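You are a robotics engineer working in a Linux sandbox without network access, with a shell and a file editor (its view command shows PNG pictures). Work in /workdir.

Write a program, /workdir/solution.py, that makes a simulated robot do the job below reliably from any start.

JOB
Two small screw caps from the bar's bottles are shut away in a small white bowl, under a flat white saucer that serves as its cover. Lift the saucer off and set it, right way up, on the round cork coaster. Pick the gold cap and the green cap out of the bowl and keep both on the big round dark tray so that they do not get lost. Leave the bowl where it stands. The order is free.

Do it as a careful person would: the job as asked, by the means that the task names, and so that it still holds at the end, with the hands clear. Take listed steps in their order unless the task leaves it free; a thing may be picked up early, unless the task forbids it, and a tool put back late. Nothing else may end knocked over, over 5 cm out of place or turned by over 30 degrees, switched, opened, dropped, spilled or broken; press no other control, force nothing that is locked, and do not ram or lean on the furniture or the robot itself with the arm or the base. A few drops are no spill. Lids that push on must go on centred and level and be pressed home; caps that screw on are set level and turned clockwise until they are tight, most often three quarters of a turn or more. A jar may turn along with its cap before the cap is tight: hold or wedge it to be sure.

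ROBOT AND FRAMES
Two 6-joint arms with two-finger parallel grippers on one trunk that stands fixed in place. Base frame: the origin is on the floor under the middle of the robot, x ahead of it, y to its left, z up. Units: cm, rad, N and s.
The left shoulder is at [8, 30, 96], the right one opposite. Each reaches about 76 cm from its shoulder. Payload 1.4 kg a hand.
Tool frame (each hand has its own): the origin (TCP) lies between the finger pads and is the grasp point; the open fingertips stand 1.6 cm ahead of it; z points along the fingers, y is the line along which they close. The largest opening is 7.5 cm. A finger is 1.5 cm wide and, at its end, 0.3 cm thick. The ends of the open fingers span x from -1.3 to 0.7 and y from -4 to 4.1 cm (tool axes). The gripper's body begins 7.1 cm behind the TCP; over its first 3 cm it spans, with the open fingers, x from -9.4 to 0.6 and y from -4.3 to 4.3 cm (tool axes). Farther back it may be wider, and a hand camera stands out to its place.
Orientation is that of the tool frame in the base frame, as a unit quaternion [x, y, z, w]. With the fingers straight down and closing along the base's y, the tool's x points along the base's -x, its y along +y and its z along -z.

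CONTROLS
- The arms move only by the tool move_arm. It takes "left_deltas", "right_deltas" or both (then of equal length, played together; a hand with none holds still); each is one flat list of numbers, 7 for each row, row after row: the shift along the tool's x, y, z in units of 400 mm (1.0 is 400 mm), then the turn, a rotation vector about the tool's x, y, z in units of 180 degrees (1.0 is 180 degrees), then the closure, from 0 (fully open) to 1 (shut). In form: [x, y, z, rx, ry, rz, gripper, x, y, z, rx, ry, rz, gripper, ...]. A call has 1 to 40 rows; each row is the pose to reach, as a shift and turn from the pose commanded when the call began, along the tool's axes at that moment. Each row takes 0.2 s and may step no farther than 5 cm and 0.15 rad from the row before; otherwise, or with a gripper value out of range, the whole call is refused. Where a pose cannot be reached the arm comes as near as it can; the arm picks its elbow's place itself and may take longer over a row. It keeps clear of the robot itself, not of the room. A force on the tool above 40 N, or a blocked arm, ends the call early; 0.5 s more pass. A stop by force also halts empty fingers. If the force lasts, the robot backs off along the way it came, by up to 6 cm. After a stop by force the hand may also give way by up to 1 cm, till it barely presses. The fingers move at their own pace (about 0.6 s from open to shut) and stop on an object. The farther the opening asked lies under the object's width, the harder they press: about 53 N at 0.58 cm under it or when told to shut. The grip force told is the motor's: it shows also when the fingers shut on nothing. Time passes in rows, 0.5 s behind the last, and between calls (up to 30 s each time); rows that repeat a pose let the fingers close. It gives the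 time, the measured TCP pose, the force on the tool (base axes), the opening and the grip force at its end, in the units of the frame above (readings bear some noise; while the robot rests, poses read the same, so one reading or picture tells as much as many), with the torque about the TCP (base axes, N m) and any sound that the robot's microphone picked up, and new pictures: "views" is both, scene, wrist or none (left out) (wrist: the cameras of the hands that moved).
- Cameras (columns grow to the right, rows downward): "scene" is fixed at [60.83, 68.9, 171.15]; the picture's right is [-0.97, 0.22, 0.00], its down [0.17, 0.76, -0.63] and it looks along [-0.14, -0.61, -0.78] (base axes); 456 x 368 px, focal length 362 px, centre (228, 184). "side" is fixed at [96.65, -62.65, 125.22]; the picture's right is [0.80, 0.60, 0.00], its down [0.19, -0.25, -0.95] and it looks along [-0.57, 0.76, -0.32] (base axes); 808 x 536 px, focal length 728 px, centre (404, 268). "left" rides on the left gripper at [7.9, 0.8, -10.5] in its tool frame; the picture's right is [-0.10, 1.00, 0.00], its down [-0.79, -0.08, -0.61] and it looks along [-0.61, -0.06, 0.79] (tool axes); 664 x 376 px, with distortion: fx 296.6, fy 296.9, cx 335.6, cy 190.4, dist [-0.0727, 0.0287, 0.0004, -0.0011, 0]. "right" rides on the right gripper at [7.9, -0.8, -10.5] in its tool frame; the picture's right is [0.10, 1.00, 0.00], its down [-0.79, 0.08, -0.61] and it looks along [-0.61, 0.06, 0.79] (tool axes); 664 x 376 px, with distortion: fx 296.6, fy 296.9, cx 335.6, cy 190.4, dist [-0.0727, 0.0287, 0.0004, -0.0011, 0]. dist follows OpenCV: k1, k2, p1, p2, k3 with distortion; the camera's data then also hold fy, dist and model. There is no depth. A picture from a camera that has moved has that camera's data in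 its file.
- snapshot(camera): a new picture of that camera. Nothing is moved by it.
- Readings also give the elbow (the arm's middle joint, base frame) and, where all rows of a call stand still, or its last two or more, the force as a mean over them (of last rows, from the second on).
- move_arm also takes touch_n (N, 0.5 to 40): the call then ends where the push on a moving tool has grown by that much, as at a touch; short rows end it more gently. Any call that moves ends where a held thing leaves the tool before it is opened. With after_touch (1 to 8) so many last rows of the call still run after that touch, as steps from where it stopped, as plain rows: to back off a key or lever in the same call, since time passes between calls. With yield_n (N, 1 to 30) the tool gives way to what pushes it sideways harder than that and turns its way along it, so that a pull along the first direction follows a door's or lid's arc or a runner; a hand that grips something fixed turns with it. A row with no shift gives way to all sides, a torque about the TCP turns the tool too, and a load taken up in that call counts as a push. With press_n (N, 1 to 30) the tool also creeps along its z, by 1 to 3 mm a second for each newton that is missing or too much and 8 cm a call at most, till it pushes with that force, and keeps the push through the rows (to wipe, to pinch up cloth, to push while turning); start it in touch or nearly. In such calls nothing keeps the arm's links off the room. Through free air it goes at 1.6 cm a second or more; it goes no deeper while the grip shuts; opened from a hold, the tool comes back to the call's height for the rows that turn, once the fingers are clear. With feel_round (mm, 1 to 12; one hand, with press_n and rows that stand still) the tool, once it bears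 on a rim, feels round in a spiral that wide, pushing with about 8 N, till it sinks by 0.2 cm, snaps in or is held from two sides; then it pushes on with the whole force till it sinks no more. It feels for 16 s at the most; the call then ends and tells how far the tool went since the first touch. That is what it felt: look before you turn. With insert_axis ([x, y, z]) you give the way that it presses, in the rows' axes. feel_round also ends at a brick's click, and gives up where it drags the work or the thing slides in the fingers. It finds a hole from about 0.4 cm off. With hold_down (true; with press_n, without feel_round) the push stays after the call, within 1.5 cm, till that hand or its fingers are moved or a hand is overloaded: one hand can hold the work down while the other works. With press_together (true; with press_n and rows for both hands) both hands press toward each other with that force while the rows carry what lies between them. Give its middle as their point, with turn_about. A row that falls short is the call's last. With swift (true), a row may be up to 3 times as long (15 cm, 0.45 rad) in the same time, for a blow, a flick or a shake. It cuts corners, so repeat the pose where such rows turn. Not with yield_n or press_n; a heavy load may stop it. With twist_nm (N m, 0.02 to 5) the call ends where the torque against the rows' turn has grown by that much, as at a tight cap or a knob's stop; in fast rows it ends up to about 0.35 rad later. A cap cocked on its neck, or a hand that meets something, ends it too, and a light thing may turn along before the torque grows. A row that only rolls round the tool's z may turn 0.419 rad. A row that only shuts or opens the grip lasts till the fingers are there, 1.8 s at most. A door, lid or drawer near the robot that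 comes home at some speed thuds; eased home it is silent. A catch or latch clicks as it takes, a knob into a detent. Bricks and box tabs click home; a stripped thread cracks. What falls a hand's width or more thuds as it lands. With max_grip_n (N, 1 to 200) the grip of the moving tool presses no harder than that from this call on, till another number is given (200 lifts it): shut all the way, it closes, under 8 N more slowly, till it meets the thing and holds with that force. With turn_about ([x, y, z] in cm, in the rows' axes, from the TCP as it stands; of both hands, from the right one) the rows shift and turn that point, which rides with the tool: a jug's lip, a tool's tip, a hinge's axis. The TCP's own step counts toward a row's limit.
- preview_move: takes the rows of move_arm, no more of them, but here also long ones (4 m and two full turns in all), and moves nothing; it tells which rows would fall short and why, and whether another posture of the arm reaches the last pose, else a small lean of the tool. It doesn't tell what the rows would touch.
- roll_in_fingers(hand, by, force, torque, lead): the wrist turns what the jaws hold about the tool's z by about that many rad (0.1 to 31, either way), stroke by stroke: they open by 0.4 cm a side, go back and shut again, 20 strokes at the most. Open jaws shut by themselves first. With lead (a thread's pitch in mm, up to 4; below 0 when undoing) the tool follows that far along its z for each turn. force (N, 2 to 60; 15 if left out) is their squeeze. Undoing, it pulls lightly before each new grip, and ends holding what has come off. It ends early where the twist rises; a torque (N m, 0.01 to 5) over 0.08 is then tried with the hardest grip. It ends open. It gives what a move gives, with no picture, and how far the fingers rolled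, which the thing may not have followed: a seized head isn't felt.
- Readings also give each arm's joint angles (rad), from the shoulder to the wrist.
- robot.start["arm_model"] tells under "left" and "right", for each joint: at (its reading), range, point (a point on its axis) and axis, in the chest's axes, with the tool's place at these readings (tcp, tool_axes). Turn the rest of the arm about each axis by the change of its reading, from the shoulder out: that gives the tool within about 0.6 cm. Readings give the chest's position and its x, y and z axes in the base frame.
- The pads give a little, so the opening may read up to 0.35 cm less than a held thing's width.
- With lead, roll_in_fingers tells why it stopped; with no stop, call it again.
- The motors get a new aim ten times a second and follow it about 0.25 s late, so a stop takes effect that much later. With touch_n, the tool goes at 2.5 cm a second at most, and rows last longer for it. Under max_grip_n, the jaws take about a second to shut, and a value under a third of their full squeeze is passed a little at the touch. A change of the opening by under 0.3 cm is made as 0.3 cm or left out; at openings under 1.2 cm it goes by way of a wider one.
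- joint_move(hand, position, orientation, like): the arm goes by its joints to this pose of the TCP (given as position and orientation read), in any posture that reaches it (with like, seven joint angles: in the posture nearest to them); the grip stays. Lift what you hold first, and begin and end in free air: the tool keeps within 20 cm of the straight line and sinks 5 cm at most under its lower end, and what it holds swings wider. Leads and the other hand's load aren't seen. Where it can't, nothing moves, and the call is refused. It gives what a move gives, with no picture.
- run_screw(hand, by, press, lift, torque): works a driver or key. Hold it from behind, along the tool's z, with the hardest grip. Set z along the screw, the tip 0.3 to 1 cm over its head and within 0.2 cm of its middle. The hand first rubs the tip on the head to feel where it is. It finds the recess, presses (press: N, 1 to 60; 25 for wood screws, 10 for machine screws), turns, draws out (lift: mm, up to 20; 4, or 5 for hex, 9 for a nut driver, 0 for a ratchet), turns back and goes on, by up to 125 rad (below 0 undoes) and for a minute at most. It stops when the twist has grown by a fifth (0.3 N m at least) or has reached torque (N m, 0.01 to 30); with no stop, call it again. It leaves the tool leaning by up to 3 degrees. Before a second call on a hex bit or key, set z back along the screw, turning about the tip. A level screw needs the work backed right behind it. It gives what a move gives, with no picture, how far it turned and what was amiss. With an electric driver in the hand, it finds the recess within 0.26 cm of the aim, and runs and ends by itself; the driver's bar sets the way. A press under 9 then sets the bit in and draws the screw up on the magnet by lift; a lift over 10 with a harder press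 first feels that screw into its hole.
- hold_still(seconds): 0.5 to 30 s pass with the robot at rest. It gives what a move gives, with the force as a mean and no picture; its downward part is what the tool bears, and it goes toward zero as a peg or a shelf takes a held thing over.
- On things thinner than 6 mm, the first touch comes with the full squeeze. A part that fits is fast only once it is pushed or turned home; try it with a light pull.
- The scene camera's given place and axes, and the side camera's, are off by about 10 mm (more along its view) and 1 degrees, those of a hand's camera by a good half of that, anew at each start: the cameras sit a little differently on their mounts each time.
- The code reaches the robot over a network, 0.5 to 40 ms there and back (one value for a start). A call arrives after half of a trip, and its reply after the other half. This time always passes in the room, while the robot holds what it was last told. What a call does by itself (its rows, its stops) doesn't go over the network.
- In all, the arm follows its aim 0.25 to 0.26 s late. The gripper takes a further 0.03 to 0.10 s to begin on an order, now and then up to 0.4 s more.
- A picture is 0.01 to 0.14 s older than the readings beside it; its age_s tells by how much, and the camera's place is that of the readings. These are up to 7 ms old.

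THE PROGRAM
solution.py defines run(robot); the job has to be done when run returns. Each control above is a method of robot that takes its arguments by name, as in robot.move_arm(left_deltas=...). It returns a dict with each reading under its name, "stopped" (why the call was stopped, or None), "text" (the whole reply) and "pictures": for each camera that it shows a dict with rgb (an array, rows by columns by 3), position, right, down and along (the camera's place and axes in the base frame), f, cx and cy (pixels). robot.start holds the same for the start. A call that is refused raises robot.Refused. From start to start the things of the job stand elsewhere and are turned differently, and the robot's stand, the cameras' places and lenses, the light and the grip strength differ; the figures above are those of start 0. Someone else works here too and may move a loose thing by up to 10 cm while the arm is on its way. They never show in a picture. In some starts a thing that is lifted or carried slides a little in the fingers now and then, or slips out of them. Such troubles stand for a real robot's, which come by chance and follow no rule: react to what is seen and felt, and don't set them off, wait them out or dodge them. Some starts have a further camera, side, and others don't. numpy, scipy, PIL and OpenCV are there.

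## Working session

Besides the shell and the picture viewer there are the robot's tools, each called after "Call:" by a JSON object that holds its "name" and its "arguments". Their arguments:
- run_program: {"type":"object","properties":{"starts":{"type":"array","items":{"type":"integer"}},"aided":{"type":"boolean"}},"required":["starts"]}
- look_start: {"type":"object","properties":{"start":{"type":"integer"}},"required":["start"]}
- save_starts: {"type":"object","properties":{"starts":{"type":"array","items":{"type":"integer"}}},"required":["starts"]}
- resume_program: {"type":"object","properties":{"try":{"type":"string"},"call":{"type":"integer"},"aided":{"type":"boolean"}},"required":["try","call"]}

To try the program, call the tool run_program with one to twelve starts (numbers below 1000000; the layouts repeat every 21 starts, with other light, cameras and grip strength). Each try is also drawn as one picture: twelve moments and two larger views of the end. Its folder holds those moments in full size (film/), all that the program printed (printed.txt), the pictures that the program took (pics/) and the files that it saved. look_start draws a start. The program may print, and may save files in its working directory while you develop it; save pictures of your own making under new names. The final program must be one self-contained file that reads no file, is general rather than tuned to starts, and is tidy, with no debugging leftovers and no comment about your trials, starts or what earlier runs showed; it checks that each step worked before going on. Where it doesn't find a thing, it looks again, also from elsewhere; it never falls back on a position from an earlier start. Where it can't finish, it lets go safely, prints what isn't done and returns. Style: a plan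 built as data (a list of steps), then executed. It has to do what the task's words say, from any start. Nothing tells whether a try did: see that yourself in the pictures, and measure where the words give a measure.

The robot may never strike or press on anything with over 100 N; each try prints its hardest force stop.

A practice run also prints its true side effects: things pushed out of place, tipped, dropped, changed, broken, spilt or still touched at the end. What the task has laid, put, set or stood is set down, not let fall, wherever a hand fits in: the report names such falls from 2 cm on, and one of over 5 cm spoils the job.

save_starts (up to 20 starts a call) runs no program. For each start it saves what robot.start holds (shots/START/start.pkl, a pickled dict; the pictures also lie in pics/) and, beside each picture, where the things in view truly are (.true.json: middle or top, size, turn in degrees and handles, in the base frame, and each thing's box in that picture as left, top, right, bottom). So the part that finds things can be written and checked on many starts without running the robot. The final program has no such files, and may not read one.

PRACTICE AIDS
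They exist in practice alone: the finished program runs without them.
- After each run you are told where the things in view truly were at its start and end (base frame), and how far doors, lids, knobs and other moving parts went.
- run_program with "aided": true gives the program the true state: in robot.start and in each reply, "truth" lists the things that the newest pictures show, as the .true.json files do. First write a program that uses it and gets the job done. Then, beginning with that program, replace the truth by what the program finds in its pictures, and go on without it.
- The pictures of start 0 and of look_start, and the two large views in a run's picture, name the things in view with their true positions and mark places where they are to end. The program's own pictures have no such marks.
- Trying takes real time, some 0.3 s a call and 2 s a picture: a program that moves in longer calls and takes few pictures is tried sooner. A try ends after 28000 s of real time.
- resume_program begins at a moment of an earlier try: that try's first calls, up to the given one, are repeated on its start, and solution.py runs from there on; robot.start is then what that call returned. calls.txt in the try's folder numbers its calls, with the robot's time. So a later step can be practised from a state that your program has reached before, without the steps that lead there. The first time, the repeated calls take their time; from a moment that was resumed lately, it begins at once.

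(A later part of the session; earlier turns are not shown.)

```bash
cd /workdir; cat src/c_arm.py src/d_plan.py
```

```text
# ---------------------------------------------------------------- arms

class Setback(Exception):
    """Something did not go as planned; the step may be tried again."""


class Arm:
    """Kinematics in the angles: base, shoulder, elbow, wrist pitch, wrist swing, roll."""

    def __init__(self, model, chest):
        point, axis = np.array(model["point"]) + chest, np.array(model["axis"])
        self.limits = np.array(model["range"])
        self.base = point[0] * [1, 1, 0]
        self.shoulder = np.array([apart(point[1], point[0]), point[1, 2]])
        wrist = point[6] + axis[6] * np.dot(point[5] - point[6], axis[6])
        upper, fore = point[3] - point[1], point[4] - point[3]
        self.links = np.linalg.norm([upper, fore, wrist - point[4]], axis=1)
        self.wrist = np.array(model["tool_axes"]) @ (wrist - np.array(model["tcp"]) - chest)
        self.bend = model["at"][3] - np.arccos(np.dot(unit(upper), unit(fore)))

    def solve(self, position, axes):
        """Joint angles for tool poses, and the reach that is left over."""
        upper, fore, hand = self.links
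        wrist = position + axes @ self.wrist - self.base
        base = bearing(wrist)
        out, along = heading(base), axes[..., 2]
        pitch = np.arctan2(np.sum(along * out, -1), -along[..., 2])
        swing = np.arcsin(np.clip(np.sum(along * np.cross(UP, out), -1), -1, 1))
        r = apart(wrist, 0) - hand * np.sin(pitch) - self.shoulder[0]
        h = wrist[..., 2] + hand * np.cos(pitch) - self.shoulder[1]
        bend = np.arccos(np.clip((r * r + h * h - upper ** 2 - fore ** 2) / (2 * upper * fore), -1, 1))
        shoulder = np.arctan2(r, h) - np.arctan2(fore * np.sin(bend), upper + fore * np.cos(bend))
        elbow = bend + self.bend
        unrolled = -out * np.cos(pitch)[..., None] - UP * np.sin(pitch)[..., None]
        roll = np.arctan2(-np.sum(axes[..., 1] * unrolled, -1), np.sum(axes[..., 0] * unrolled, -1))
        angles = np.stack([base, shoulder, elbow, np.pi - pitch - shoulder - elbow, swing, roll], -1)
        return angles, upper + fore - np.hypot(r, h)

    def pose(self, angles):
        base, shoulder, elbow, wrist, swing, roll = angles
        slants = np.array([shoulder, shoulder + elbow - self.bend, shoulder + elbow + wrist])
        r, h = self.shoulder + [self.links @ np.sin(slants), self.links @ np.cos(slants)]
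        axes = frame(base, np.pi - slants[2]) @ turn([-swing, 0, 0]) @ turn([0, 0, roll])
        return self.base + r * heading(base) + h * UP - axes @ self.wrist, axes

    def margin(self, position, axes):
        """How far poses are from the nearest limit, counting 0.1 rad as 1 cm."""
        angles, spare = self.solve(position, axes)
        _, shoulder, elbow, wrist, swing, roll = np.moveaxis(angles, -1, 0)
        room = [shoulder - self.limits[1, 0], self.limits[3, 1] - elbow, self.limits[4, 1] - np.abs(wrist),
                1.2 - np.abs(swing), self.limits[6, 1] - np.abs(roll)]
        return np.minimum(spare, 10 * np.min(room, 0))


class Hand:
    """One arm with its gripper and camera.  Poses are corrected by what the camera has seen."""

    FRICTION = np.array([0.0035, 0.012, 0.009, 0.007, 0.004, 0.005])  # dead band of each joint
    MOST_SAG = np.array([0.01, 0.05, 0.05, 0.05, 0.02, 0.02])

    def __init__(self, robot, name):
        self.robot, self.name, self.reading = robot, name, robot.start
        self.arm = Arm(robot.start["arm_model"][name], np.array(robot.start["chest position"]))
        self.command = self.read_pose()
        self.closure = 0.0
        self.lead = np.zeros(6)  # the side of its dead band that each joint is on
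        self.sag = np.zeros(6)  # how far each joint trails its command besides
        self.lean, self.rise = np.eye(3), 0.0  # the readings' error in tilt and height
        self.doubt = 1.0, 0.07  # how far the height and the tilt may still be off
        self.parked = False
        self.holds = None
        self.source, self.unloaded = self.command, self.sag  # pose and sag when the held thing was taken
        picture = robot.start["pictures"][name]
        (position, axes), (origin, camera) = self.command, camera_pose(picture)
        self.told_mount = self.mount = axes.T @ (origin - position), axes.T @ camera
        self.finger_pictures = [(picture, self.opening)]

    @property
    def opening(self):
        return self.reading[self.name + "_opening"]

    def read_pose(self):
        return (np.array(self.reading[self.name + "_position"], float),
                Rotation.from_quat(self.reading[self.name + "_orientation"]).as_matrix())

    def facing(self, position):
        return frame(bearing(position - self.arm.base), np.pi)

    def corrected(self, position, axes):
        facing = self.facing(position)
        return position + self.rise * UP, facing @ self.lean @ facing.T @ axes

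    def as_read(self, position, axes):
        facing = self.facing(position)
        return position - self.rise * UP, facing @ self.lean.T @ np.swapaxes(facing, -1, -2) @ axes

    def pose(self):
        return self.corrected(*self.read_pose())

    def margin(self, position, axes):
        return self.arm.margin(*self.as_read(position, axes))

    def play(self, poses, **options):
        """Run through these commanded poses, one to a row."""
        position, axes = self.command
        rows = [np.r_[axes.T @ (p - position) / 40, turn_vector(axes.T @ a) / np.pi, self.closure] for p, a in poses]
        self.reading = self.robot.move_arm(**{self.name + "_deltas": np.concatenate(rows).tolist()}, **options)
        self.command = poses[-1]
        if self.reading["stopped"] or "out of reach" in self.reading["text"]:
            self.command, self.lead = self.read_pose(), np.zeros(6)
        if self.reading["stopped"]:
            raise Setback(f"the {self.name} hand was stopped: {self.reading['stopped']}")

    def move(self, position, axes, pace=2.5, opening=None, learn=0.3, final_sag=None):
        """Go straight to a pose, leading each joint by its dead band.  Pace is in cm a row.

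        The share learn of the remaining error goes into the sag; it must be 0 in contact.
        """
        if opening is not None:
            self.closure = 1 - opening / FULL_OPENING
        start, start_axes = self.read_pose()
        goal, goal_axes = self.as_read(position, axes)
        swing = turn_vector(start_axes.T @ goal_axes)
        length = max(np.linalg.norm(goal - start) / pace, np.linalg.norm(swing) / 0.11)
        count = int(np.clip(np.ceil(1.5 * length) + 2, 4, 40))
        final_sag = self.sag if final_sag is None else final_sag
        before, poses = self.arm.solve(start, start_axes)[0], []
        for t in np.arange(1, count + 1) / count:
            t = t * t * (3 - 2 * t)
            angles = self.arm.solve(start + t * (goal - start), start_axes @ turn(t * swing))[0]
            self.lead = np.clip(self.lead + np.clip((angles - before) / 0.002, -1, 1), -1, 1)
            poses.append(self.arm.pose(angles + self.FRICTION * self.lead + self.sag + t * (final_sag - self.sag)))
            before = angles
        self.parked = False
        self.play(poses)
        error = before - self.arm.solve(*self.read_pose())[0]
        self.sag = np.clip(final_sag + learn * error, -self.MOST_SAG, self.MOST_SAG)

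    def settle(self, position, axes, within, pace=2.5, opening=None):
        """Move, and touch the pose up till it is near enough."""
        self.move(position, axes, pace, opening)
        for _ in range(2):
            if np.linalg.norm(self.pose()[0] - position) > within:
                self.move(position, axes, pace)

    def grip(self, opening, force):
        self.closure = 1 - opening / FULL_OPENING
        self.play([self.command] * 4, max_grip_n=force)

    def take(self, hold, force):
        self.holds, self.source, self.unloaded = hold, self.pose(), self.sag
        self.grip(0.0, force)

    def has_load(self):
        return self.opening > (0.1 if self.holds.name == "saucer" else 1.2)

    def lower(self, position, axes):
        """Ease the held thing onto what lies under it, handing its weight over on the way."""
        self.move(position - 0.2 * UP, axes, pace=0.35, learn=0.0, final_sag=self.unloaded)
        if self.pose()[0][2] > position[2] + 1.6:
            raise Setback("something is in the way under the load")

    def look(self):
        picture = self.robot.snapshot(camera=self.name)["pictures"][self.name]
        if len(self.finger_pictures) < 2:
            self.finger_pictures.append((picture, self.opening))
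            self.mount = fit_mount(self.finger_pictures, self.told_mount)
        origin, camera = camera_pose(picture)
        axes = camera @ self.told_mount[1].T
        position, axes = self.corrected(origin - axes @ self.told_mount[0], axes)
        view = View(picture, (position + axes @ self.mount[0], axes @ self.mount[1]), position)
        fingers = position + both_fingers(np.vstack([FINGER, [[0.65, 2.0, -6.4], [-4.5, 1.9, -4.4]]]), self.opening) @ axes.T
        for finger in np.split(fingers, 2):
            view.block(finger)
        view.block(position + grid([-5.0, 1.0], [-5.5, 5.5], [-5.5, -7.0]) @ axes.T)
        return view

    def calibrate(self, rim, height, view):
        """Take a rim as level and at this height, and set the view right; returns the rim's centre."""
        position = view.pivot
        level, facing = turn_between(rim.axis, UP), self.facing(position)
        centre = position + level @ (rim.centre - position)
        self.lean = facing.T @ level @ facing @ self.lean
        self.rise += height - centre[2]
        view.pivot = position + (height - centre[2]) * UP
        view.origin, view.axes = view.pivot + level @ (view.origin - position), level @ view.axes
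        self.doubt = 0.45, 0.025
        return np.r_[centre[:2], height]


# ---------------------------------------------------------------- poses

PINCH_TILT = np.radians(34)  # the slant of the saucer's wall
PINCH_OPENING = 2.4
CAP_OPENING = 4.8
LEAST_MARGIN = 0.3
OUT_OF_REACH = -50  # a choice that scores less cannot be carried out
LEANS = [UP] + [unit(UP + slope * way) for slope in (0.25, 0.5) for way in heading(np.arange(8) * np.pi / 4)]

Choice = namedtuple("Choice", "score yaw tilt roll")
Hold = namedtuple("Hold", "name centre axis")  # a held thing's pose in the tool frame


def hand_points(hand, opening):
    """Points on the fingers, and on the body and camera, in the tool frame."""
    backs = [[-0.9, 0.3, 1.6], [-4.6, 1.5, -3.9], [0.9, 0.0, -6.4], [0.9, 2.0, -7.0]]
    corners = np.vstack([FINGER, backs])
    edges = ((0, 1), (1, 2), (2, 9), (3, 8), (0, 6), (4, 5), (6, 7))
    finger = np.vstack([np.linspace(corners[a], corners[b], 12) for a, b in edges])
    body = grid(np.linspace(-9.4, 0.6, 6), np.linspace(-4.6, 4.6, 5), [-7.1, -10.0])
    camera = hand.mount[0] + 1.5 * unit(grid(*[[-1.0, 0.0, 1.0]] * 3))
    return both_fingers(finger, opening), np.vstack([body, camera])


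def top(name, thing):
    return thing.centre[2] + (CAP.height / 2 if name in CAPS else 0)


def clearance(position, axes, points, things):
    """How far the tool's points keep from these things, for each pose."""
    points = position[..., None, :] + points @ np.swapaxes(axes, -1, -2)
    least = np.full(position.shape[:-1], 10.0)
    for name, thing in things.items():
        shape = SHAPES[name]
        r, above = apart(points, thing.centre), points[..., 2] - top(name, thing)
        beside = r - shape.radius
        if shape.mouth:
            beside = np.maximum(beside, np.interp(above, [shape.floor - shape.height, 0], [shape.bed, shape.mouth]) - r)
        gap = np.where((beside > 0) & (above > 0), np.hypot(beside, above), np.maximum(beside, above))
        least = np.minimum(least, gap.min(-1))
    return least


def lowest(position, axes, points):
    return position[..., 2] + (axes[..., 2, :] @ points.T).min(-1)


def reach_score(margin):
    return 1.5 * np.minimum(margin, 1.8) - 100 * (margin < LEAST_MARGIN)


def viewpoint(hand, target, tilt, roll, distance, turned=0.0):
    """A pose that shows the target clear of the fingers, as near to this tilt and distance as is in reach."""
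    tilts, distances = grid(np.radians(np.arange(10, 60, 2.0)), distance + np.arange(0, 30, 2.0)).T
    axes = frame(bearing(target - hand.arm.base) + turned, tilts, roll)
    aim = np.radians(23)
    ahead = hand.mount[0] * [1, 0, 1] + np.outer(distances, [-np.sin(aim), 0, np.cos(aim)])
    position = target - np.einsum("nij,nj->ni", axes, ahead)
    score = reach_score(hand.margin(position, axes)) - 8 * np.abs(tilts - tilt) - 0.25 * (distances - distance)
    best = score.argmax()
    return position[best], axes[best]


def usual_pinch(roll):
    """The saucer in the tool frame when its near wall lies between the pads."""
    axes = frame(0.0, PINCH_TILT, roll)
    return Hold("saucer", 6.55 * axes[0] + [0, 0, 0.25], axes[2])


def pinch_pose(centre, normal, yaw, roll, hold):
    """The tool pose that has the held saucer's rim at this centre and normal."""
    usual = frame(0.0, PINCH_TILT, roll)
    axes = turn_between(UP, normal) @ frame(yaw, np.pi) @ turn_between(usual @ hold.axis, UP) @ usual
    return centre - axes @ hold.centre, axes


def choose_pinch(hand, centre, normal, roll, hold, others):
    """The best side from which to hold the saucer at this place."""
    turned = np.radians(np.arange(-60, 61, 5.0))
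    yaw = bearing(centre - hand.arm.base) + turned
    position, axes = pinch_pose(centre, normal, yaw, roll, hold)
    margin = np.min([hand.margin(position + shift, axes) for shift in (0, 2 * UP, -5 * axes[..., 2])], 0)
    fingers, body = hand_points(hand, PINCH_OPENING)
    score = (reach_score(margin) - 1.5 * np.abs(turned)
             + 3 * np.minimum(clearance(position, axes, fingers, others), 1.0)
             + np.minimum(clearance(position, axes, body, others), 2.0)
             + 3 * np.minimum(lowest(position, axes, fingers) - COUNTER, 0.0))
    best = score.argmax()
    return Choice(score[best], yaw[best], PINCH_TILT, roll)


def cap_foot(cap):
    return cap.centre - UP * (CAP.height / 2 if cap.axis[2] > 0.5 else CAP.radius)


def cap_pose(foot, yaw, tilt):
    """The tool pose that has a cap between the pads and the fingertips just off the floor."""
    yaw, tilt = np.broadcast_arrays(yaw, tilt)
    height = 0.45 + 0.55 * np.sin(tilt) + 1.6 * np.cos(tilt)
    return foot - 0.45 * heading(yaw) + height[..., None] * UP, frame(yaw, tilt)


def withdrawn(position, axes, height):
    """Raised by this height and drawn back a little, as the slanting fingers need in a vessel."""
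    return position + height * (UP - 0.4 * unit(axes[..., 2] * [1, 1, 0]))


def cap_scores(hand, foot, yaw, tilt, others, finger_room):
    position, axes = cap_pose(foot, yaw, tilt)
    margin = np.minimum(hand.margin(position, axes), hand.margin(withdrawn(position, axes, 4), axes) + 0.3)
    fingers, body = hand_points(hand, CAP_OPENING)
    body_room = np.minimum(clearance(position, axes, body, others), lowest(position, axes, body) - COUNTER)
    return (reach_score(margin) + np.minimum(body_room, 2.0) - 10 * (body_room < 0.3)
            + 2 * np.minimum(clearance(position, axes, fingers, others) / finger_room, 1.0))


def choose_pick(hand, cap, others):
    turned, tilt = grid(np.radians(np.arange(-60, 61, 5.0)), np.radians(np.arange(24, 55, 2.0))).T
    yaw = bearing(cap.centre - hand.arm.base) + turned
    score = cap_scores(hand, cap_foot(cap), yaw, tilt, others, 0.6) - 2 * tilt - 0.3 * np.abs(turned)
    if cap.axis[2] < 0.5:
        score -= 1.5 * np.abs(np.sin(2 * (yaw - bearing(cap.axis))))
    best = score.argmax()
    return Choice(score[best], yaw[best], tilt[best], 0.0)


def choose_drop(hand, spots, merit, tilt, others):
    """The best of these spots for a cap that was picked with this tilt."""
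    for name in CAPS:
        if name in others:
            merit = merit - 15 * np.clip(6.0 - apart(spots, others[name].centre), 0, 1)
    index, turned, tipped = grid(np.arange(len(spots)), [0.0, -0.3, 0.3], [0.0, -0.15, 0.15]).T
    index = index.astype(int)
    yaw = bearing(spots[index] - hand.arm.base) + turned
    score = (cap_scores(hand, spots[index], yaw, tilt + tipped, others, 2.5)
             + merit[index] - 0.7 * np.abs(turned) - 8 * np.abs(tipped))
    best = score.argmax()
    return spots[index[best]], Choice(score[best], yaw[best], tilt + tipped[best], 0.0)
```

```bash
cd /workdir; sed -n 1,300p src/e_job.py
```

```text
# ---------------------------------------------------------------- the job

GOOD = 0.33  # the least quality of a sighting that is believed
FAINT = 0.22  # the least quality of one that is still kept clear of
HEADROOM = 1.35  # a load is carried just this far over the rims, so that it cannot fall far
WORK_AREA = np.array([55.0, 0.0, COUNTER + 2.5])


def best_of(sightings):
    return max(sightings, key=lambda sighting: sighting.quality, default=Sighting(WORK_AREA, UP, 0.0))


class Job:
    """What is known of the things, and the means to find and move them."""

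    def __init__(self, robot):
        self.robot = robot
        self.hands = [Hand(robot, name) for name in ("right", "left")]
        self.cameras = [name for name in ("scene", "side") if name in robot.start["pictures"]]
        self.shifts = {}  # what makes a fixed camera agree with the hand about the coaster
        self.things = {}
        self.misses = []  # places where a close look did not bear out a fixed camera
        self.covered = True  # the saucer has not been touched yet
        self.setbacks = 0

    # ---- what is where

    def height(self, name):
        """Height of a thing's rim if that is sure, else None."""
        if name == "saucer":
            return COUNTER + BOWL.height + SAUCER.height if self.covered else None
        return COUNTER + SHAPES[name].height

    def level(self, points):
        """Height of the surface that a cap would lie on at these points."""
        level = np.full(np.shape(points)[:-1], COUNTER)
        for name in ("coaster", "tray", "bowl", "saucer"):
            if name in self.things:
                shape, centre = SHAPES[name], self.things[name].centre
                level = np.where(apart(points, centre) < shape.radius, centre[2] - shape.height + shape.floor, level)
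        return level

    def others(self, *names):
        return {name: thing for name, thing in self.things.items() if name not in names}

    def seen(self, name):
        return name in self.things and self.things[name].quality > GOOD

    def inside(self, name, vessel):
        return (name in self.things and vessel in self.things
                and apart(self.things[name].centre, self.things[vessel].centre) < SHAPES[vessel].mouth)

    def note(self, name, sighting):
        """Keep a sighting.  What lies in or under the thing is taken to have moved with it."""
        if name in ("bowl", "tray"):
            for cap in CAPS:
                if self.inside(cap, name):
                    shift = sighting.centre - self.things[name].centre
                    self.things[cap] = self.things[cap]._replace(centre=self.things[cap].centre + shift)
        if name == "saucer" and self.covered:
            self.things["bowl"] = sighting._replace(centre=np.r_[sighting.centre[:2], self.height("bowl")])
        self.things[name] = sighting

    def lookalikes(self, name):
        """Places where another bright round thing could be taken for this one."""
        others = {"coaster": {"bowl": 7.0, "saucer": 2.2}, "bowl": {"saucer": 6.0, "coaster": 6.0}}.get(name, {})
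        return [(self.things[other].centre, radius) for other, radius in others.items() if other in self.things]

    def hide_saucer(self, view, margin):
        saucer = self.things["saucer"]
        view.block(np.vstack([circle(saucer.centre, saucer.axis, SAUCER.radius + margin),
                              circle(saucer.centre - SAUCER.height * saucer.axis, saucer.axis, SAUCER.bed)]))

    # ---- looking with the fixed cameras

    def fixed_view(self, camera):
        picture = self.robot.snapshot(camera=camera)["pictures"][camera]
        origin, axes = camera_pose(picture)
        return View(picture, (origin + self.shifts.get(camera, 0), axes))

    def glance(self, view, name, guess, spread, avoid=()):
        """Where a fixed camera sees a thing."""
        height = self.height(name) or guess[2]
        rim = find_rim(view, name, np.r_[guess[:2], height], spread, 1.6, 0.02, avoid=[*avoid, *self.lookalikes(name)])
        sight = rim.centre - view.origin
        return rim._replace(centre=rim.centre + sight * (height - rim.centre[2]) / sight[2], axis=UP)

    def mark_coaster(self):
        """Have the fixed cameras show the coaster where the hand has just seen it."""
        centre, self.shifts = self.things["coaster"].centre, {}
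        for camera in self.cameras:
            rim = self.glance(self.fixed_view(camera), "coaster", centre, 6)
            if rim.quality > GOOD:
                self.shifts[camera] = centre - rim.centre

    def moved_coaster(self):
        """The coaster's new place if the fixed cameras show that it has been moved, else None."""
        centre, rims = self.things["coaster"].centre, []
        for camera in self.shifts:
            view = self.fixed_view(camera)
            self.hide_saucer(view, 0.5)
            rims.append(self.glance(view, "coaster", centre, 12))
        rim = best_of(rims)
        return rim if rim.quality > 0.42 and apart(rim.centre, centre) > 1.2 else None

    # ---- looking with the hands

    def sight(self, hand, name, spread, guess=None, view=None):
        """Find a thing with the hand's camera; a near thing that stands level also corrects the hand."""
        view = view or hand.look()
        guess = self.things[name].centre if guess is None else guess
        height = self.height(name)
        if height is None:
            rim = find_rim(view, name, guess, spread, 1.2, 0.1, [self.things[name].axis if name in self.things else UP])
            if rim.quality < 0.55:
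                rim = best_of([rim, find_rim(view, name, guess, min(spread, 8), 1.2, 0.15, LEANS)])
        else:
            if name == "coaster" and "saucer" in self.things:
                self.hide_saucer(view, 0.2)
            rim = find_rim(view, name, np.r_[guess[:2], height], spread, *hand.doubt, avoid=self.lookalikes(name))
        if rim.quality < GOOD:
            return False
        if height is not None:
            whole = name != "tray" and apart(rim.centre, view.pivot) < 16
            centre = hand.calibrate(rim, height, view) if whole else np.r_[rim.centre[:2], height]
            rim = Sighting(centre, UP, rim.quality)
        self.note(name, rim)
        return True

    def locate(self, name, views):
        """Find a thing anywhere: with the fixed cameras, else by looking round with the hands."""
        avoid = [(place, 6.0) for missed, place in self.misses if missed == name]
        rim = best_of([self.glance(view, name, WORK_AREA, 48, avoid) for view in views])
        if rim.quality > GOOD:
            self.note(name, rim)
            return
        for hand in self.hands[::-1] if name == "tray" else self.hands:
            inward = -np.sign(hand.arm.base[1])
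            for yaw, tilt, out in ((0.3, 0.4, 34), (-0.05, 0.3, 28), (0.65, 0.5, 36)):
                way = heading(inward * yaw)
                self.travel(hand, hand.arm.base + out * way + (COUNTER + 20) * UP, frame(inward * yaw, tilt), FULL_OPENING)
                if self.sight(hand, name, 26, hand.arm.base + (out + 16) * way + WORK_AREA[2] * UP):
                    return
        raise Setback(f"the {name} cannot be found")

    def find_things(self, names=("saucer", "coaster", "tray")):
        views = []
        for name in names:
            if name not in self.things:
                views = views or [self.fixed_view(camera) for camera in self.cameras]
                self.locate(name, views)

    def inspect(self, hand, name, tilt, roll, distance):
        """Look closely at a thing, from a second side if need be, and follow it if it has been moved."""
        for _ in range(2):
            self.find_things([name])
            for turned, further in ((0.0, 0), (0.0, 3), (0.45, 6), (-0.45, 6)):
                expected = self.things[name].centre
                self.travel(hand, *viewpoint(hand, expected, tilt, roll, distance + further, turned), FULL_OPENING)
                view = hand.look()
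                if self.sight(hand, name, 4.5, view=view) or self.sight(hand, name, 14, view=view):
                    if apart(self.things[name].centre, expected) < 5:
                        return view
            self.misses.append((name, self.things.pop(name).centre))
        raise Setback(f"the {name} is not seen from close by")

    # ---- moving about

    def travel(self, hand, position, axes, opening=None):
        """Go to a pose, passing above everything on the counter, with the other hand out of the way."""
        for other in self.hands:
            if other is not hand and not other.parked:
                self.park(other)
        self.cross(hand, position, axes, opening)

    def cross(self, hand, position, axes, opening=None):
        safe = 5.5 + max([thing.centre[2] for thing in self.things.values()], default=COUNTER + 5)
        start, start_axes = hand.pose()
        if apart(start, position) > 8:
            if start[2] < safe - 1:
                hand.move(withdrawn(start, start_axes, safe - start[2]), start_axes)
            if position[2] < safe - 1:
                hand.move(withdrawn(position, axes, safe - position[2]), axes, opening=opening)
        hand.move(position, axes, opening=opening)

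    def park(self, hand):
        yaw = 0.6 * np.sign(hand.arm.base[1])
        self.cross(hand, hand.arm.base + 30 * heading(yaw) + (COUNTER + 16) * UP, frame(yaw, 0.35), FULL_OPENING)
        hand.parked = True

    def park_hands(self):
        for hand in self.hands:
            position, axes = hand.pose()
            if position[2] < COUNTER + 7:
                hand.move(np.r_[position[:2], COUNTER + 11], axes)
            if not hand.parked:
                self.park(hand)

    def hands_are_clear(self):
        return all(hand.parked and hand.pose()[0][2] > COUNTER + 14 for hand in self.hands)

    # ---- the saucer

    def move_saucer(self):
        self.find_things(["saucer", "bowl", "coaster"])
        hand, roll = self.choose_saucer_hand()
        if not self.covered and not self.seen("saucer"):
            self.check_saucer(hand, roll)
            return
        if apart(self.things["saucer"].centre, self.things["coaster"].centre) > SAUCER.radius:
            self.inspect(hand, "coaster", PINCH_TILT, roll, 24)
            self.mark_coaster()
        correction = hand.lean, hand.rise
        self.inspect(hand, "saucer", PINCH_TILT, roll, 25)
        yaw = self.pinch_saucer(hand, roll)
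        self.lift_saucer(hand, yaw, roll)
        self.carry_saucer(hand, yaw, roll, correction)
        self.check_saucer(hand, roll)

    def saucer_rest(self):
        """Where the saucer's rim is to be: over the coaster, and not against the bowl."""
        coaster, bowl = self.things["coaster"].centre, self.things["bowl"].centre
        overlap = max(SAUCER.radius + BOWL.radius + 0.3 - apart(coaster, bowl), 0)
        return coaster + SAUCER.height * UP + overlap * heading(bearing(coaster - bowl))

    def choose_saucer_hand(self):
        saucer, others, options = self.things["saucer"], self.others("saucer", "coaster"), []
        for hand in self.hands:
            roll = np.sign(hand.arm.base[1]) * np.pi / 2 * (-1) ** (self.setbacks // 3)
            ends = (saucer.centre, saucer.axis), (self.saucer_rest(), UP)
            score = sum(choose_pinch(hand, *end, roll, usual_pinch(roll), others).score for end in ends)
            options.append((score, hand, roll))
        return max(options, key=lambda option: option[0])[1:]

    def pinch_saucer(self, hand, roll):
        """Close in on the saucer's near wall, looking at each stage, and take it between the pads."""
        hold, saucer = usual_pinch(roll), self.things["saucer"]
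        choice = choose_pinch(hand, saucer.centre, saucer.axis, roll, hold, self.others("saucer"))
        if choice.score < OUT_OF_REACH:
            raise Setback("the saucer is out of reach")

        def goal(back):
            saucer = self.things["saucer"]
            position, axes = pinch_pose(saucer.centre, saucer.axis, choice.yaw, roll, hold)
            return position - back * axes[:, 2], axes

        def look_again(within):
            expected = self.things["saucer"].centre
            if not self.sight(hand, "saucer", 2.5) or apart(self.things["saucer"].centre, expected) > within:
                raise Setback("the saucer is not where it was")

        low = lowest(*goal(0), hand_points(hand, PINCH_OPENING)[0]) < COUNTER + 0.3
        self.travel(hand, *goal(6), 1.7 if low else PINCH_OPENING)
        look_again(3.0)
        hand.settle(*goal(2.3), within=0.35, pace=1.2)
        look_again(1.2)
        for _ in range(4):
            hand.move(*goal(0), pace=0.7, learn=0.0)
            look_again(1.2)
            position, axes = hand.pose()
            if np.all(np.abs(axes.T @ (goal(0)[0] - position)) < [0.7, 0.45, 0.24]):
                break
        self.covered = False
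        hand.take(hold, 200)
        if not 0.1 < hand.opening < 0.9:
            raise Setback("the fingers did not get the saucer's wall")
        return choice.yaw

    def watch_saucer(self, hand):
        """See how the saucer sits in the fingers now."""
        if not hand.has_load():
            raise Setback("the saucer has slipped from the fingers")
        position, axes = hand.pose()
        view, hold = hand.look(), hand.holds
        centre, normal = position + axes @ hold.centre, axes @ hold.axis
        rim = find_rim(view, "saucer", centre, 1.5, 0.8, 0.12, [normal])
        if rim.quality < 0.5:
            rim = best_of([rim, find_rim(view, "saucer", centre, 4, 1.2, 0.15, LEANS)])
        if rim.quality > GOOD:
            centre, normal = rim.centre, rim.axis
            hand.holds = Hold("saucer", axes.T @ (centre - position), axes.T @ normal)
        self.things["saucer"] = Sighting(centre, normal, 0.0)

    def hover_saucer(self, hand, centre, yaw, roll, within):
        """Hold the saucer level with its rim at this centre."""
        for _ in range(4):
            hand.move(*pinch_pose(centre, UP, yaw, roll, hand.holds), pace=1.5, learn=0.5)
            self.watch_saucer(hand)
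            saucer = self.things["saucer"]
            if np.all(np.abs(saucer.centre - centre) < within) and saucer.axis[2] > np.cos(0.05):
                return

    def saucer_height(self, start, end):
        """Height of the saucer's rim at which it would touch what stands between these points."""
        way = np.linspace(start, end, 20)
        tops = [top(name, thing) for name, thing in self.others("saucer").items()
                if apart(way, thing.centre).min() < SHAPES[name].radius + SAUCER.radius - 0.5]
        return max(tops + [self.height("coaster")]) + SAUCER.height

    def lift_saucer(self, hand, yaw, roll):
```

```bash
cd /workdir; sed -n 301,600p src/e_job.py; cat src/z_dev.py src/z_fault.py
```

```text
        centre = self.things["saucer"].centre
        position, axes = hand.pose()
        hand.move(position + 2.4 * UP, axes, pace=0.8, learn=0.8)
        self.watch_saucer(hand)
        height = self.saucer_height(centre, self.saucer_rest()) + HEADROOM
        self.hover_saucer(hand, np.r_[centre[:2], height], yaw, roll, [1.5, 1.5, 0.45])

    def carry_saucer(self, hand, yaw, roll, correction):
        """Carry the saucer low over the counter, stage by stage, and set it on the coaster."""
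        for _ in range(8):
            self.things["coaster"] = self.moved_coaster() or self.things["coaster"]
            here, rest = self.things["saucer"].centre, self.saucer_rest()
            height = self.saucer_height(here, rest) + HEADROOM
            if apart(here, rest) < 0.8 and here[2] < height + 1.0:
                break
            choice = choose_pinch(hand, rest, UP, roll, hand.holds, self.others("saucer", "coaster"))
            if choice.score < OUT_OF_REACH:
                raise Setback("the coaster is out of reach")
            if here[2] < height - 0.8:
                self.hover_saucer(hand, np.r_[here[:2], height], yaw, roll, [1.5, 1.5, 0.45])
            share = 13 / apart(here, rest) if apart(here, rest) > 15 else 1.0
            if share == 1.0:
                hand.lean, hand.rise = correction
            yaw += share * (choice.yaw - yaw)
            stage = np.r_[(here + share * (rest - here))[:2], height]
            self.hover_saucer(hand, stage, yaw, roll, [0.35, 0.35, 0.7] if share == 1.0 else [1.5, 1.5, 0.7])
        else:
            raise Setback("the saucer does not come over the coaster")
        hand.lower(*pinch_pose(rest, UP, yaw, roll, hand.holds))
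        self.release(hand)

    def check_saucer(self, hand, roll):
        """See where the saucer stands.  A coaster that shows anywhere is not under it."""
        view = self.inspect(hand, "saucer", PINCH_TILT, roll, 27)
        if not self.sight(hand, "coaster", 13, view=view):
            elsewhere = self.moved_coaster()
            if elsewhere:
                self.travel(hand, *viewpoint(hand, elsewhere.centre, 0.4, 0.0, 25))
                self.sight(hand, "coaster", 4, elsewhere.centre)

    def saucer_is_placed(self):
        saucer, coaster = self.things.get("saucer"), self.things.get("coaster")
        return bool(self.seen("saucer") and coaster and not self.covered
                    and apart(saucer.centre, coaster.centre) < 2.0 and saucer.axis[2] > np.cos(0.1))

    # ---- the caps

    def caps_on_tray(self):
        return [name for name in CAPS if self.seen(name) and self.inside(name, "tray")]

    def caps_left(self):
        return [name for name in CAPS if name not in self.caps_on_tray()]

    def move_cap(self):
        if self.covered or self.inside("bowl", "saucer"):
            raise Setback("the bowl is still covered")
        self.find_things(["bowl", "tray"])
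        self.seek_caps()
        names = [name for name in self.caps_left() if self.seen(name)]
        if names:
            name, hand, choice = self.choose_cap(names)
            if hand.parked and self.inside(name, "bowl"):
                self.inspect(hand, "bowl", 0.3, 0.0, 21)
            tilt = self.pick_cap(hand, name, choice)
            self.carry_cap(hand, name, tilt)
            self.check_caps(hand, self.things[name].centre)

    def spot_cap(self, view, name, guess, spread, slack):
        """The best sighting of a cap in a picture."""
        for vessel in ("bowl", "tray"):
            view.block_wall(vessel, self.things[vessel].centre)
        return find_cap(view, name, np.r_[guess[:2], self.level(guess)], spread, self.level, slack)

    def seek_caps(self):
        """Look for the caps that are left: where they were last, in the bowl, around it and on the tray."""
        bowl, tray, names = self.things["bowl"].centre, self.things["tray"].centre, self.caps_left()
        last = [self.things.pop(name).centre for name in names if name in self.things]
        across = heading(bearing(tray - bowl))
        for place in last + [bowl, bowl + 10 * across, tray, bowl - 10 * across, bowl - [9, 0, 0]]:
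            hand = min(self.hands, key=lambda hand: apart(place, hand.arm.base) + 4 * hand.parked)
            if apart(place, bowl) < BOWL.radius:
                view = self.inspect(hand, "bowl", 0.3, 0.0, 21)
                place, spread, slack = self.things["bowl"].centre, BOWL.bed - 1.0, 0.0
            else:
                self.travel(hand, *viewpoint(hand, place, 0.3, 0.0, 27), FULL_OPENING)
                view, spread, slack = hand.look(), 16, 0.6
                self.sight(hand, "bowl", 3, view=view)
            caps = {name: self.spot_cap(view, name, place, spread, slack) for name in names}
            if best_of(caps.values()).quality > GOOD:
                self.things.update({name: cap for name, cap in caps.items() if cap.quality > FAINT})
                return
        raise Setback(f"the {' and the '.join(names)} cap cannot be found")

    def plan_drop(self, hand, name, tilt):
        """A free spot well inside the tray or, if that is too far, one on the way for the other hand."""
        tray, bowl = self.things["tray"].centre, self.things["bowl"].centre
        offsets = grid(span(12, 1.5), span(12, 1.5), [0.0])
        offsets = offsets[apart(offsets, 0) <= 12]
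        spots = np.vstack([tray + offsets, bowl + 13 * heading(bearing(tray - bowl))])
        spots[:, 2] = self.level(spots)
        merit = np.r_[-0.015 * apart(offsets, 0) ** 2 + 0.2 * np.minimum(offsets[:, 0] + 5, 0), -25.0]
        return choose_drop(hand, spots, merit, tilt, self.others(name))

    def choose_cap(self, names):
        """The cap, and the hand for it, that make the easiest way to the tray."""
        options = []
        for name in names:
            for hand in self.hands:
                pick = choose_pick(hand, self.things[name], self.others(name))
                if pick.score > OUT_OF_REACH:
                    drop = self.plan_drop(hand, name, pick.tilt)[1]
                    score = pick.score + drop.score - 0.05 * apart(self.things[name].centre, 0) - 0.6 * hand.parked
                    options.append((score, name, hand, pick))
        if not options:
            raise Setback("no cap is within reach")
        return max(options, key=lambda option: option[0])[1:]

    def follow_cap(self, hand, name, within):
        """Look again at the cap that the hand is nearing; in the bowl it may be partly hidden."""
        view, expected = hand.look(), self.things[name].centre
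        in_bowl = self.inside(name, "bowl")
        bowl_seen = self.sight(hand, "bowl", min(within, 3), view=view)
        in_seen_bowl = in_bowl and bowl_seen
        cap = self.spot_cap(view, name, self.things[name].centre, within, 0.0 if in_seen_bowl else 0.6)
        if cap.quality > (0.5 if in_seen_bowl else GOOD):
            self.things[name] = cap
        if not (cap.quality > GOOD or in_seen_bowl) or apart(self.things[name].centre, expected) > within:
            raise Setback(f"the {name} cap is not where it was")

    def pick_cap(self, hand, name, choice):
        def goal(above):
            position, axes = cap_pose(cap_foot(self.things[name]), choice.yaw, choice.tilt)
            return withdrawn(position, axes, above), axes

        def viewing_height():
            """The more the hand tilts, the lower its camera hangs."""
            return 3.3 + max(0.0, 11 * (choice.tilt - 0.7))

        position, axes = goal(viewing_height() + 4)
        self.travel(hand, position - 2 * heading(choice.yaw), axes, FULL_OPENING)
        self.follow_cap(hand, name, 4.0)
        choice = choose_pick(hand, self.things[name], self.others(name))
        if choice.score < OUT_OF_REACH:
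            raise Setback(f"the {name} cap is out of the {hand.name} hand's reach")
        hand.settle(*goal(viewing_height()), within=0.4, pace=1.5, opening=CAP_OPENING)
        self.follow_cap(hand, name, 1.5)
        hand.move(*goal(1.6), pace=0.7)
        for _ in range(3):
            hand.move(*goal(0), pace=0.5, learn=0.0)
            if np.all(np.abs(hand.pose()[0] - goal(0)[0]) < 0.35):
                break
        position, axes = hand.pose()
        hand.take(Hold(name, axes.T @ (cap_foot(self.things[name]) - position) * [1, 0, 1], axes[2]), 15)
        if not hand.has_load() or hand.opening > 3.9:
            raise Setback(f"the fingers did not get the {name} cap")
        return choice.tilt

    def carry_cap(self, hand, name, tilt):
        """Lift the cap just over the rims, and stand it on the tray."""
        height = self.height("bowl") + HEADROOM
        position, axes = hand.pose()
        hand.settle(withdrawn(position, axes, height - cap_foot(self.things[name])[2]), axes, within=0.3, pace=1.0)
        for _ in range(3):
            if not hand.has_load():
                raise Setback(f"the {name} cap has slipped from the fingers")
            spot, choice = self.plan_drop(hand, name, tilt)
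            if choice.score < OUT_OF_REACH:
                raise Setback(f"the tray is out of the {hand.name} hand's reach")
            axes = frame(choice.yaw, choice.tilt)
            position = spot - axes @ hand.holds.centre
            hand.move(withdrawn(position, axes, height - spot[2]), axes, pace=2.0)
            expected = self.things["tray"].centre
            if not self.sight(hand, "tray", 12):
                self.note("tray", best_of([self.things["tray"]._replace(quality=GOOD)] + [
                    self.glance(self.fixed_view(camera), "tray", expected, 14) for camera in self.cameras]))
            if apart(self.things["tray"].centre, expected) < 2.0:
                break
        hand.move(position + 1.2 * UP, axes, pace=1.0, learn=0.0)
        hand.lower(position, axes)
        self.release(hand)

    def check_caps(self, hand, place):
        """See which caps lie on the tray."""
        self.travel(hand, *viewpoint(hand, place, 0.35, 0.0, 27), FULL_OPENING)
        view = hand.look()
        self.sight(hand, "tray", 12, view=view)
        for name in CAPS:
            if self.inside(name, "tray"):
                cap = self.spot_cap(view, name, self.things["tray"].centre, 15, 0.6)
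                self.things[name] = cap if cap.quality > GOOD else self.things[name]._replace(quality=0.0)

    # ---- letting go

    def let_go(self, hand):
        """Take the held thing to be where the hand is, till it has been seen."""
        position, axes = hand.pose()
        name, centre = hand.holds.name, position + axes @ hand.holds.centre
        hand.holds, hand.sag = None, hand.unloaded
        centre[2] = self.saucer_height(centre, centre) if name == "saucer" else self.level(centre) + CAP.height / 2
        self.things[name] = Sighting(centre, UP, 0.0)

    def release(self, hand):
        """Open the fingers round a thing that stands, and draw them away."""
        saucer = hand.holds.name == "saucer"
        self.let_go(hand)
        hand.grip(PINCH_OPENING if saucer else CAP_OPENING, 200)
        position, axes = hand.pose()
        hand.move(position - 4 * axes[:, 2] if saucer else withdrawn(position, axes, 4), axes, pace=0.8, learn=0.0)

    def put_back(self, hand):
        """Set the held thing down where it was taken from."""
        (position, axes), (here, here_axes) = hand.source, hand.pose()
        if apart(here, position) > 2:
            above = max(here[2], position[2] + 3.6)
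            hand.move(np.r_[here[:2], above], here_axes, pace=1.0)
            hand.move(np.r_[position[:2], above], axes, pace=1.5)
        if np.linalg.norm(here - position) > 0.6:
            hand.move(position, axes, pace=0.5, learn=0.0, final_sag=hand.unloaded)
        self.release(hand)

    def recover(self):
        """After a setback: set down what is still held, and get the hands clear."""
        self.setbacks += 1
        for hand in self.hands:
            position, axes = hand.pose()
            if hand.holds and hand.has_load():
                self.put_back(hand)
                continue
            if hand.holds:
                self.let_go(hand)
            if COUNTER < position[2] < COUNTER + 9:
                hand.move(position - 5 * axes[:, 2] + UP, axes, pace=1.0, learn=0.0)


# ---------------------------------------------------------------- the plan

Step = namedtuple("Step", "aim act done")
ATTEMPTS = 8

PLAN = [
    Step("raise the hands", Job.park_hands, Job.hands_are_clear),
    Step("find the saucer, the coaster and the tray", Job.find_things,
         lambda job: {"saucer", "coaster", "tray"} <= set(job.things)),
    Step("set the saucer on the coaster", Job.move_saucer, Job.saucer_is_placed),
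    Step("put one cap on the tray", Job.move_cap, lambda job: len(job.caps_on_tray()) >= 1),
    Step("put the other cap on the tray", Job.move_cap, lambda job: len(job.caps_on_tray()) == 2),
    Step("take the hands clear", Job.park_hands, Job.hands_are_clear),
]


def carry_out(job, step):
    """Try a step till its check holds, recovering from each setback."""
    troubled = False
    for attempt in range(ATTEMPTS + 1):
        try:
            if troubled:
                job.recover()
                troubled = False
            if step.done(job) or attempt == ATTEMPTS:
                break
            step.act(job)
        except (Setback, job.robot.Refused) as setback:
            print(f"While trying to {step.aim}: {setback}")
            troubled = True
    return step.done(job)


def run(robot):
    job = Job(robot)
    for step in PLAN:
        if not carry_out(job, step):
            print(f"Not done: {step.aim}")


# ======== development logging (not part of the final program)
import pickle, sys, time, traceback
np.set_printoptions(precision=2, suppress=True, linewidth=220)
_run = run
_LOG, _TXT, _T = [], [], {}
_NAMES = {'saucer': 'lemon slice dish', 'coaster': 'spare coaster', 'tray': 'round tray', 'bowl': 'berry bowl'}
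def _say(*a): _TXT.append(' '.join(str(x) for x in a))
def _where():
    f = sys._getframe(2); n = []
    while f:
        if isinstance(f.f_locals.get('self'), Job): n.append(f.f_code.co_name)
        f = f.f_back
    return '/'.join(n[::-1][1:] or n)
class _Robot:
    def __init__(s, r):
        s.r = r; s.start = r.start; s.Refused = r.Refused; s.n = 0; s.t = 0; s.keep('start', {}, r.start)
    def keep(s, what, kw, r):
        _LOG.append((what, _where(), kw, r)); s.t = r.get('time_s', s.t)
        caps = [t for t in r.get('truth') or [] if t['name'] == 'lid']
        if caps: _T['caps'] = caps
        for t in r.get('truth') or []:
            n = t['name']
            if n in _NAMES.values():
                if n in _T and 'dish' not in n and np.linalg.norm(np.subtract(t['centre'], _T[n]['centre'])) > .35: _say('  !!MOVED', n, _T[n]['centre'], t['centre'], 't', s.t)
                _T[n] = t
        for l in r.get('text', '').split('\n'):
            if 'heard' in l or 'reach' in l: _say('  !!TEXT', l)
        return r
    def move_arm(s, **kw): s.n += 1; return s.keep('move', kw, s.r.move_arm(**kw))
    def snapshot(s, **kw): s.n += 1; return s.keep('snap', kw, s.r.snapshot(**kw))
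_play, _move, _find_rim, _find_cap, _cal = Hand.play, Hand.move, find_rim, find_cap, Hand.calibrate
def _m(h, p, R, *a, **k):
    w = _where()
    try: _move(h, p, R, *a, **k)
    finally:
        q, Q = h.pose()
        _say(f'#{h.robot.n} t{h.robot.t:.0f} {w} {h.name[0]} to {p.round(1)} tilt {np.degrees(np.arccos(-R[2,2])):.0f} m {h.margin(p,R):.1f} err {q-p} {np.degrees(np.linalg.norm(turn_vector(Q@R.T))):.1f} sag {(h.sag*1000).round()[1:4]} open {h.opening} F {np.linalg.norm(h.reading[h.name+"_force"]):.0f}')
def _r(view, name, guess, spread, *a, **k):
    r = _find_rim(view, name, guess, spread, *a, **k); t = _T.get(_NAMES[name])
    tr = '' if not t else f'true-err {r.centre - t["centre"] - (SHAPES[name].height - t["size"][2] / 2) * UP} tilt {t["tilt"]}'
    _say(f'     {_where().split("/")[-1]} {name} ±{spread} q {r.quality:.2f} d {r.centre-guess} lean {np.degrees(r.axis[:2]).round(1)} {tr}'); return r
def _c(view, name, guess, spread, *a):
    r = _find_cap(view, name, guess, spread, *a)
    tr = min([r.centre - t['centre'] for t in _T.get('caps', [])], key=np.linalg.norm, default='')
    _say(f'     {name} ±{spread} q {r.quality:.2f} at {r.centre} axis {r.axis.round(1)} true-err {tr}'); return r
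def _k(h, *a):
    c = _cal(h, *a); _say(f'       cal {c[:2]} rise {h.rise:.2f} lean {np.degrees(turn_vector(h.lean)).round(1)}'); return c
Hand.move, find_rim, find_cap, Hand.calibrate = _m, _r, _c, _k
_print = print
def print(*a): _say('!!', *a); _print(*a)
def run(robot):
    r = _Robot(robot)
    try: _run(r)
    except Exception: print(traceback.format_exc())
    finally:
        _print('t', r.t, 'calls', r.n, [l.strip() for l in _TXT if '  !!' in l][:6])
        open('trace.txt', 'w').write('\n'.join(_TXT) + '\n'); pickle.dump(_LOG, open('log.pkl', 'wb'))


# ======== development: faults of my own making, to exercise the recovery code
_run2 = run
def run(robot):
    rng = np.random.default_rng(int(abs(np.asarray(robot.start['pictures']['scene']['rgb'], float).sum())) + SEED)
    faults = FAULTS[rng.integers(len(FAULTS))].split('+'); done = set(); _print('FAULT', faults)
    def once(k):
        if k in faults and k not in done: done.add(k); return True
    def shift(job, name, ok, lo=4):
        for _ in range(999):
            d = rng.uniform(lo, 10) * heading(np.float64(rng.uniform(0, 6.28)))
            if ok(job.things[name].centre + d): break
        _print('shift', name, d); _say('FAULT shift', name, d); return d
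    J = {k: getattr(Job, k) for k in dir(Job) if not k.startswith('__') or k == '__init__'}
    def init(s, r):
        J['__init__'](s, r)
        if 'noside' in faults: s.cameras = ['scene']
        if 'nofixed' in faults: s.cameras = []
    def mark(s):
        J['mark_coaster'](s)
        if once('coaster') or once('coaster_late') or once('coaster_after'):
            b = s.things['bowl'].centre; c = s.things['coaster']
            d = shift(s, 'coaster', lambda p: apart(p, b) > 13 and b[0] - 13 < p[0] < b[0] + 4.5 and p[1] > b[1] - 32, 3)
            s.things['coaster'] = c._replace(centre=c.centre + d)
    def moved(s):
        if 'coaster_late' in faults and 'late' not in done:
            if apart(s.things['saucer'].centre, s.things['coaster'].centre) > 1: return None
            done.add('late')
        if 'coaster_after' in faults and any(h.holds for h in s.hands) and 'released' not in done: return None
        return J['moved_coaster'](s)
    def release(s, h): done.add('released'); J['release'](s, h)
    def pinch(s, h, roll):
        if once('bowl'):
            b = s.things['bowl'].centre; d = shift(s, 'saucer', lambda p: p[0] < b[0] + 4); t = s.things['saucer']; s.note('saucer', t._replace(centre=t.centre + d))
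        return J['pinch_saucer'](s, h, roll)
    def pick(s, h, name, ch):
        if once('bowl2'):
            b = s.things['bowl']; d = shift(s, 'bowl', lambda p: p[0] < b.centre[0] + 3); s.note('bowl', b._replace(centre=b.centre + d))
        return J['pick_cap'](s, h, name, ch)
    def carry(s, h, name, tilt):
        if once('tray'):
            t = s.things['tray']; d = shift(s, 'tray', lambda p: p[0] < t.centre[0] + 3); s.note('tray', t._replace(centre=t.centre + d))
        return J['carry_cap'](s, h, name, tilt)
    def drop(s, h, name, tilt):
        sp, ch = J['plan_drop'](s, h, name, tilt)
        if 'relay' in faults and h.name == 'right':
            b, t = s.things['bowl'].centre, s.things['tray'].centre; sp = (b + 13 * heading(bearing(t - b)))[None]
            if apart(sp[0], t) < 21: sp = b + np.array([[-8., 8, 0]])
            sp[:, 2] = s.level(sp); return choose_drop(h, sp, np.array([-25.]), tilt, s.others(name))
        return sp, ch
    Job.__init__, Job.mark_coaster, Job.moved_coaster, Job.release, Job.pinch_saucer, Job.pick_cap, Job.carry_cap, Job.plan_drop = init, mark, moved, release, pinch, pick, carry, drop
    mv = Hand.move
    def move(h, p, R, *a, **k):
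        q, Q = h.pose()
        if h.holds and apart(p, q) > 6 and once('slipsaucer' if h.holds.name == 'saucer' else 'slipcap'):
            t = rng.uniform(0, 1) if h.holds.name == 'saucer' else rng.uniform(.05, .5); _print('slip at', round(t, 2))
            mv(h, q + t * (p - q), Q @ turn(t * turn_vector(Q.T @ R)), *a, **k)
            o = h.closure; h.grip(3.0 if h.holds.name == 'saucer' else 4.5, 200)
            if h.holds.name == 'saucer': q, Q = h.pose(); mv(h, q - 2 * Q[:, 2] + .5 * UP, Q, learn=0.)
            h.grip(0., 15); raise Setback('emulated slip')
        return mv(h, p, R, *a, **k)
    Hand.move = move
    _run2(robot)
```

```bash
cd /workdir; ls runs | tail -15; for s in 30 31; do echo == $s; grep -n -E "FAULT|coaster|check_saucer|!!" runs/010_start$s/trace.txt | head -40; done; cat dev/pics.py
```

```text
009_start27
009_start29
009_start7
010_start21
010_start22
010_start23
010_start25
010_start28
010_start29
010_start30
010_start31
010_start32
010_start33
010_start34
010_start6
== 30
7:     glance coaster ±48 q 0.67 d [ -7.   -30.09   1.43] lean [ 0.9 -1.7] true-err [1.6  2.01 1.43] tilt 0
8:     glance coaster ±48 q 0.64 d [ -8.2  -33.07   0.93] lean [0.7 0.5] true-err [ 0.4  -0.97  0.93] tilt 0
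12:     sight coaster ±4.5 q 0.57 d [-0.46 -3.27  1.54] lean [-4.2  2.6] true-err [ 0.78 -0.12  1.54] tilt 0
14:     glance coaster ±6 q 0.70 d [1.33 1.93 1.28] lean [ 0.6 -1.2] true-err [1.53 2.17 1.28] tilt 0
15:     glance coaster ±6 q 0.63 d [ 0.11 -1.33  0.88] lean [0.7 0.5] true-err [ 0.3  -1.08  0.88] tilt 0
16:FAULT shift coaster [-0.48 -3.49  0.  ]
38:  !!MOVED spare coaster [46.4, -32.1, 90.3] [47.0, -32.3, 90.3] t 55.0
41:#32 t61 check_saucer/inspect/travel/cross r to [ 38.6 -36.1 103.7] tilt 34 m 5.7 err [ 0.07 -0.04 -0.15] 0.4 sag [-3. -3.  1.] open 7.45 F 5
43:     sight coaster ±13 q 0.19 d [11.93 -6.64  0.49] lean [-0.9  0.3] true-err [11.04 -9.68  0.49] tilt 0
44:     glance coaster ±12 q 0.00 d [2.46 5.39 0.  ] lean [ 0. -0.] true-err [1.58 2.35 0.  ] tilt 0
45:     glance coaster ±12 q 0.14 d [11.38  2.44 -2.01] lean [ 0.7 -1.6] true-err [10.49 -0.6  -2.01] tilt 0
== 31
5:     glance coaster ±48 q 0.61 d [ -2.67 -31.38   0.72] lean [0.3 0.1] true-err [-1.17 -0.38  0.72] tilt 0
8:     sight coaster ±4.5 q 0.52 d [ 1.68  0.96 -1.4 ] lean [ 2.4 -1.1] true-err [-0.18 -0.1  -1.4 ] tilt 0
10:     glance coaster ±6 q 0.62 d [-1.55 -0.19  0.62] lean [0.3 0. ] true-err [-1.28 -0.48  0.62] tilt 0
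11:FAULT shift coaster [-3.65 -0.73  0.  ]
32:     glance coaster ±12 q 0.37 d [4.83 2.   1.19] lean [0.1 0.4] true-err [1.44 0.98 1.19] tilt 0
33:  !!MOVED spare coaster [53.5, -31.0, 90.3] [53.9, -31.1, 90.3] t 43.1
36:#29 t49 check_saucer/inspect/travel/cross r to [ 41.9 -34.9 104.5] tilt 34 m 5.3 err [ 0.    0.01 -0.12] 0.1 sag [-4. -3.  1.] open 7.5 F 4
38:     sight coaster ±13 q 0.10 d [ 8.4  -4.92  0.54] lean [-1.2 -0.4] true-err [ 4.62 -5.84  0.54] tilt 0
39:     glance coaster ±12 q 0.47 d [4.46 1.13 0.36] lean [-0.1  0.1] true-err [0.67 0.2  0.36] tilt 0
40:#32 t55 check_saucer/travel/cross r to [ 47.1 -31.1 101.5] tilt 22 m 3.7 err [-0.11 -0.05  0.05] 0.1 sag [-2. -4.  1.] open 7.5 F 7
41:     sight coaster ±4 q 0.25 d [-0.82  1.86  0.06] lean [-0.2  0.1] true-err [-0.49  1.72  0.06] tilt 0
import sys,pickle,cv2,numpy as np
# pics.py RUN out ncol call...   (montage of the pictures of these calls; 'all' for each snapshot)
L=pickle.load(open(f'/workdir/runs/{sys.argv[1]}/log.pkl','rb')); ncol=int(sys.argv[3])
ids=[i for i,l in enumerate(L) if l[0]=='snap'] if sys.argv[4]=='all' else map(int,sys.argv[4:])
ims=[]
for i in ids:
    for c,p in L[i][3]['pictures'].items():
        im=np.ascontiguousarray(np.asarray(p['rgb'])[...,::-1]); s=min(664/im.shape[1],376/im.shape[0]); im=cv2.resize(im,None,fx=s,fy=s)
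        t=np.zeros((376,664,3),np.uint8); t[:im.shape[0],:im.shape[1]]=im
        cv2.putText(t,f'{i} {c} {L[i][1][-30:]}',(5,20),0,.6,(0,255,255),2); ims.append(t)
while len(ims)%ncol: ims.append(np.zeros_like(ims[0]))
M=np.vstack([np.hstack(ims[i:i+ncol]) for i in range(0,len(ims),ncol)])
s=min(1,1400/M.shape[1]); cv2.imwrite(sys.argv[2],cv2.resize(M,None,fx=s,fy=s,interpolation=cv2.INTER_AREA))
```

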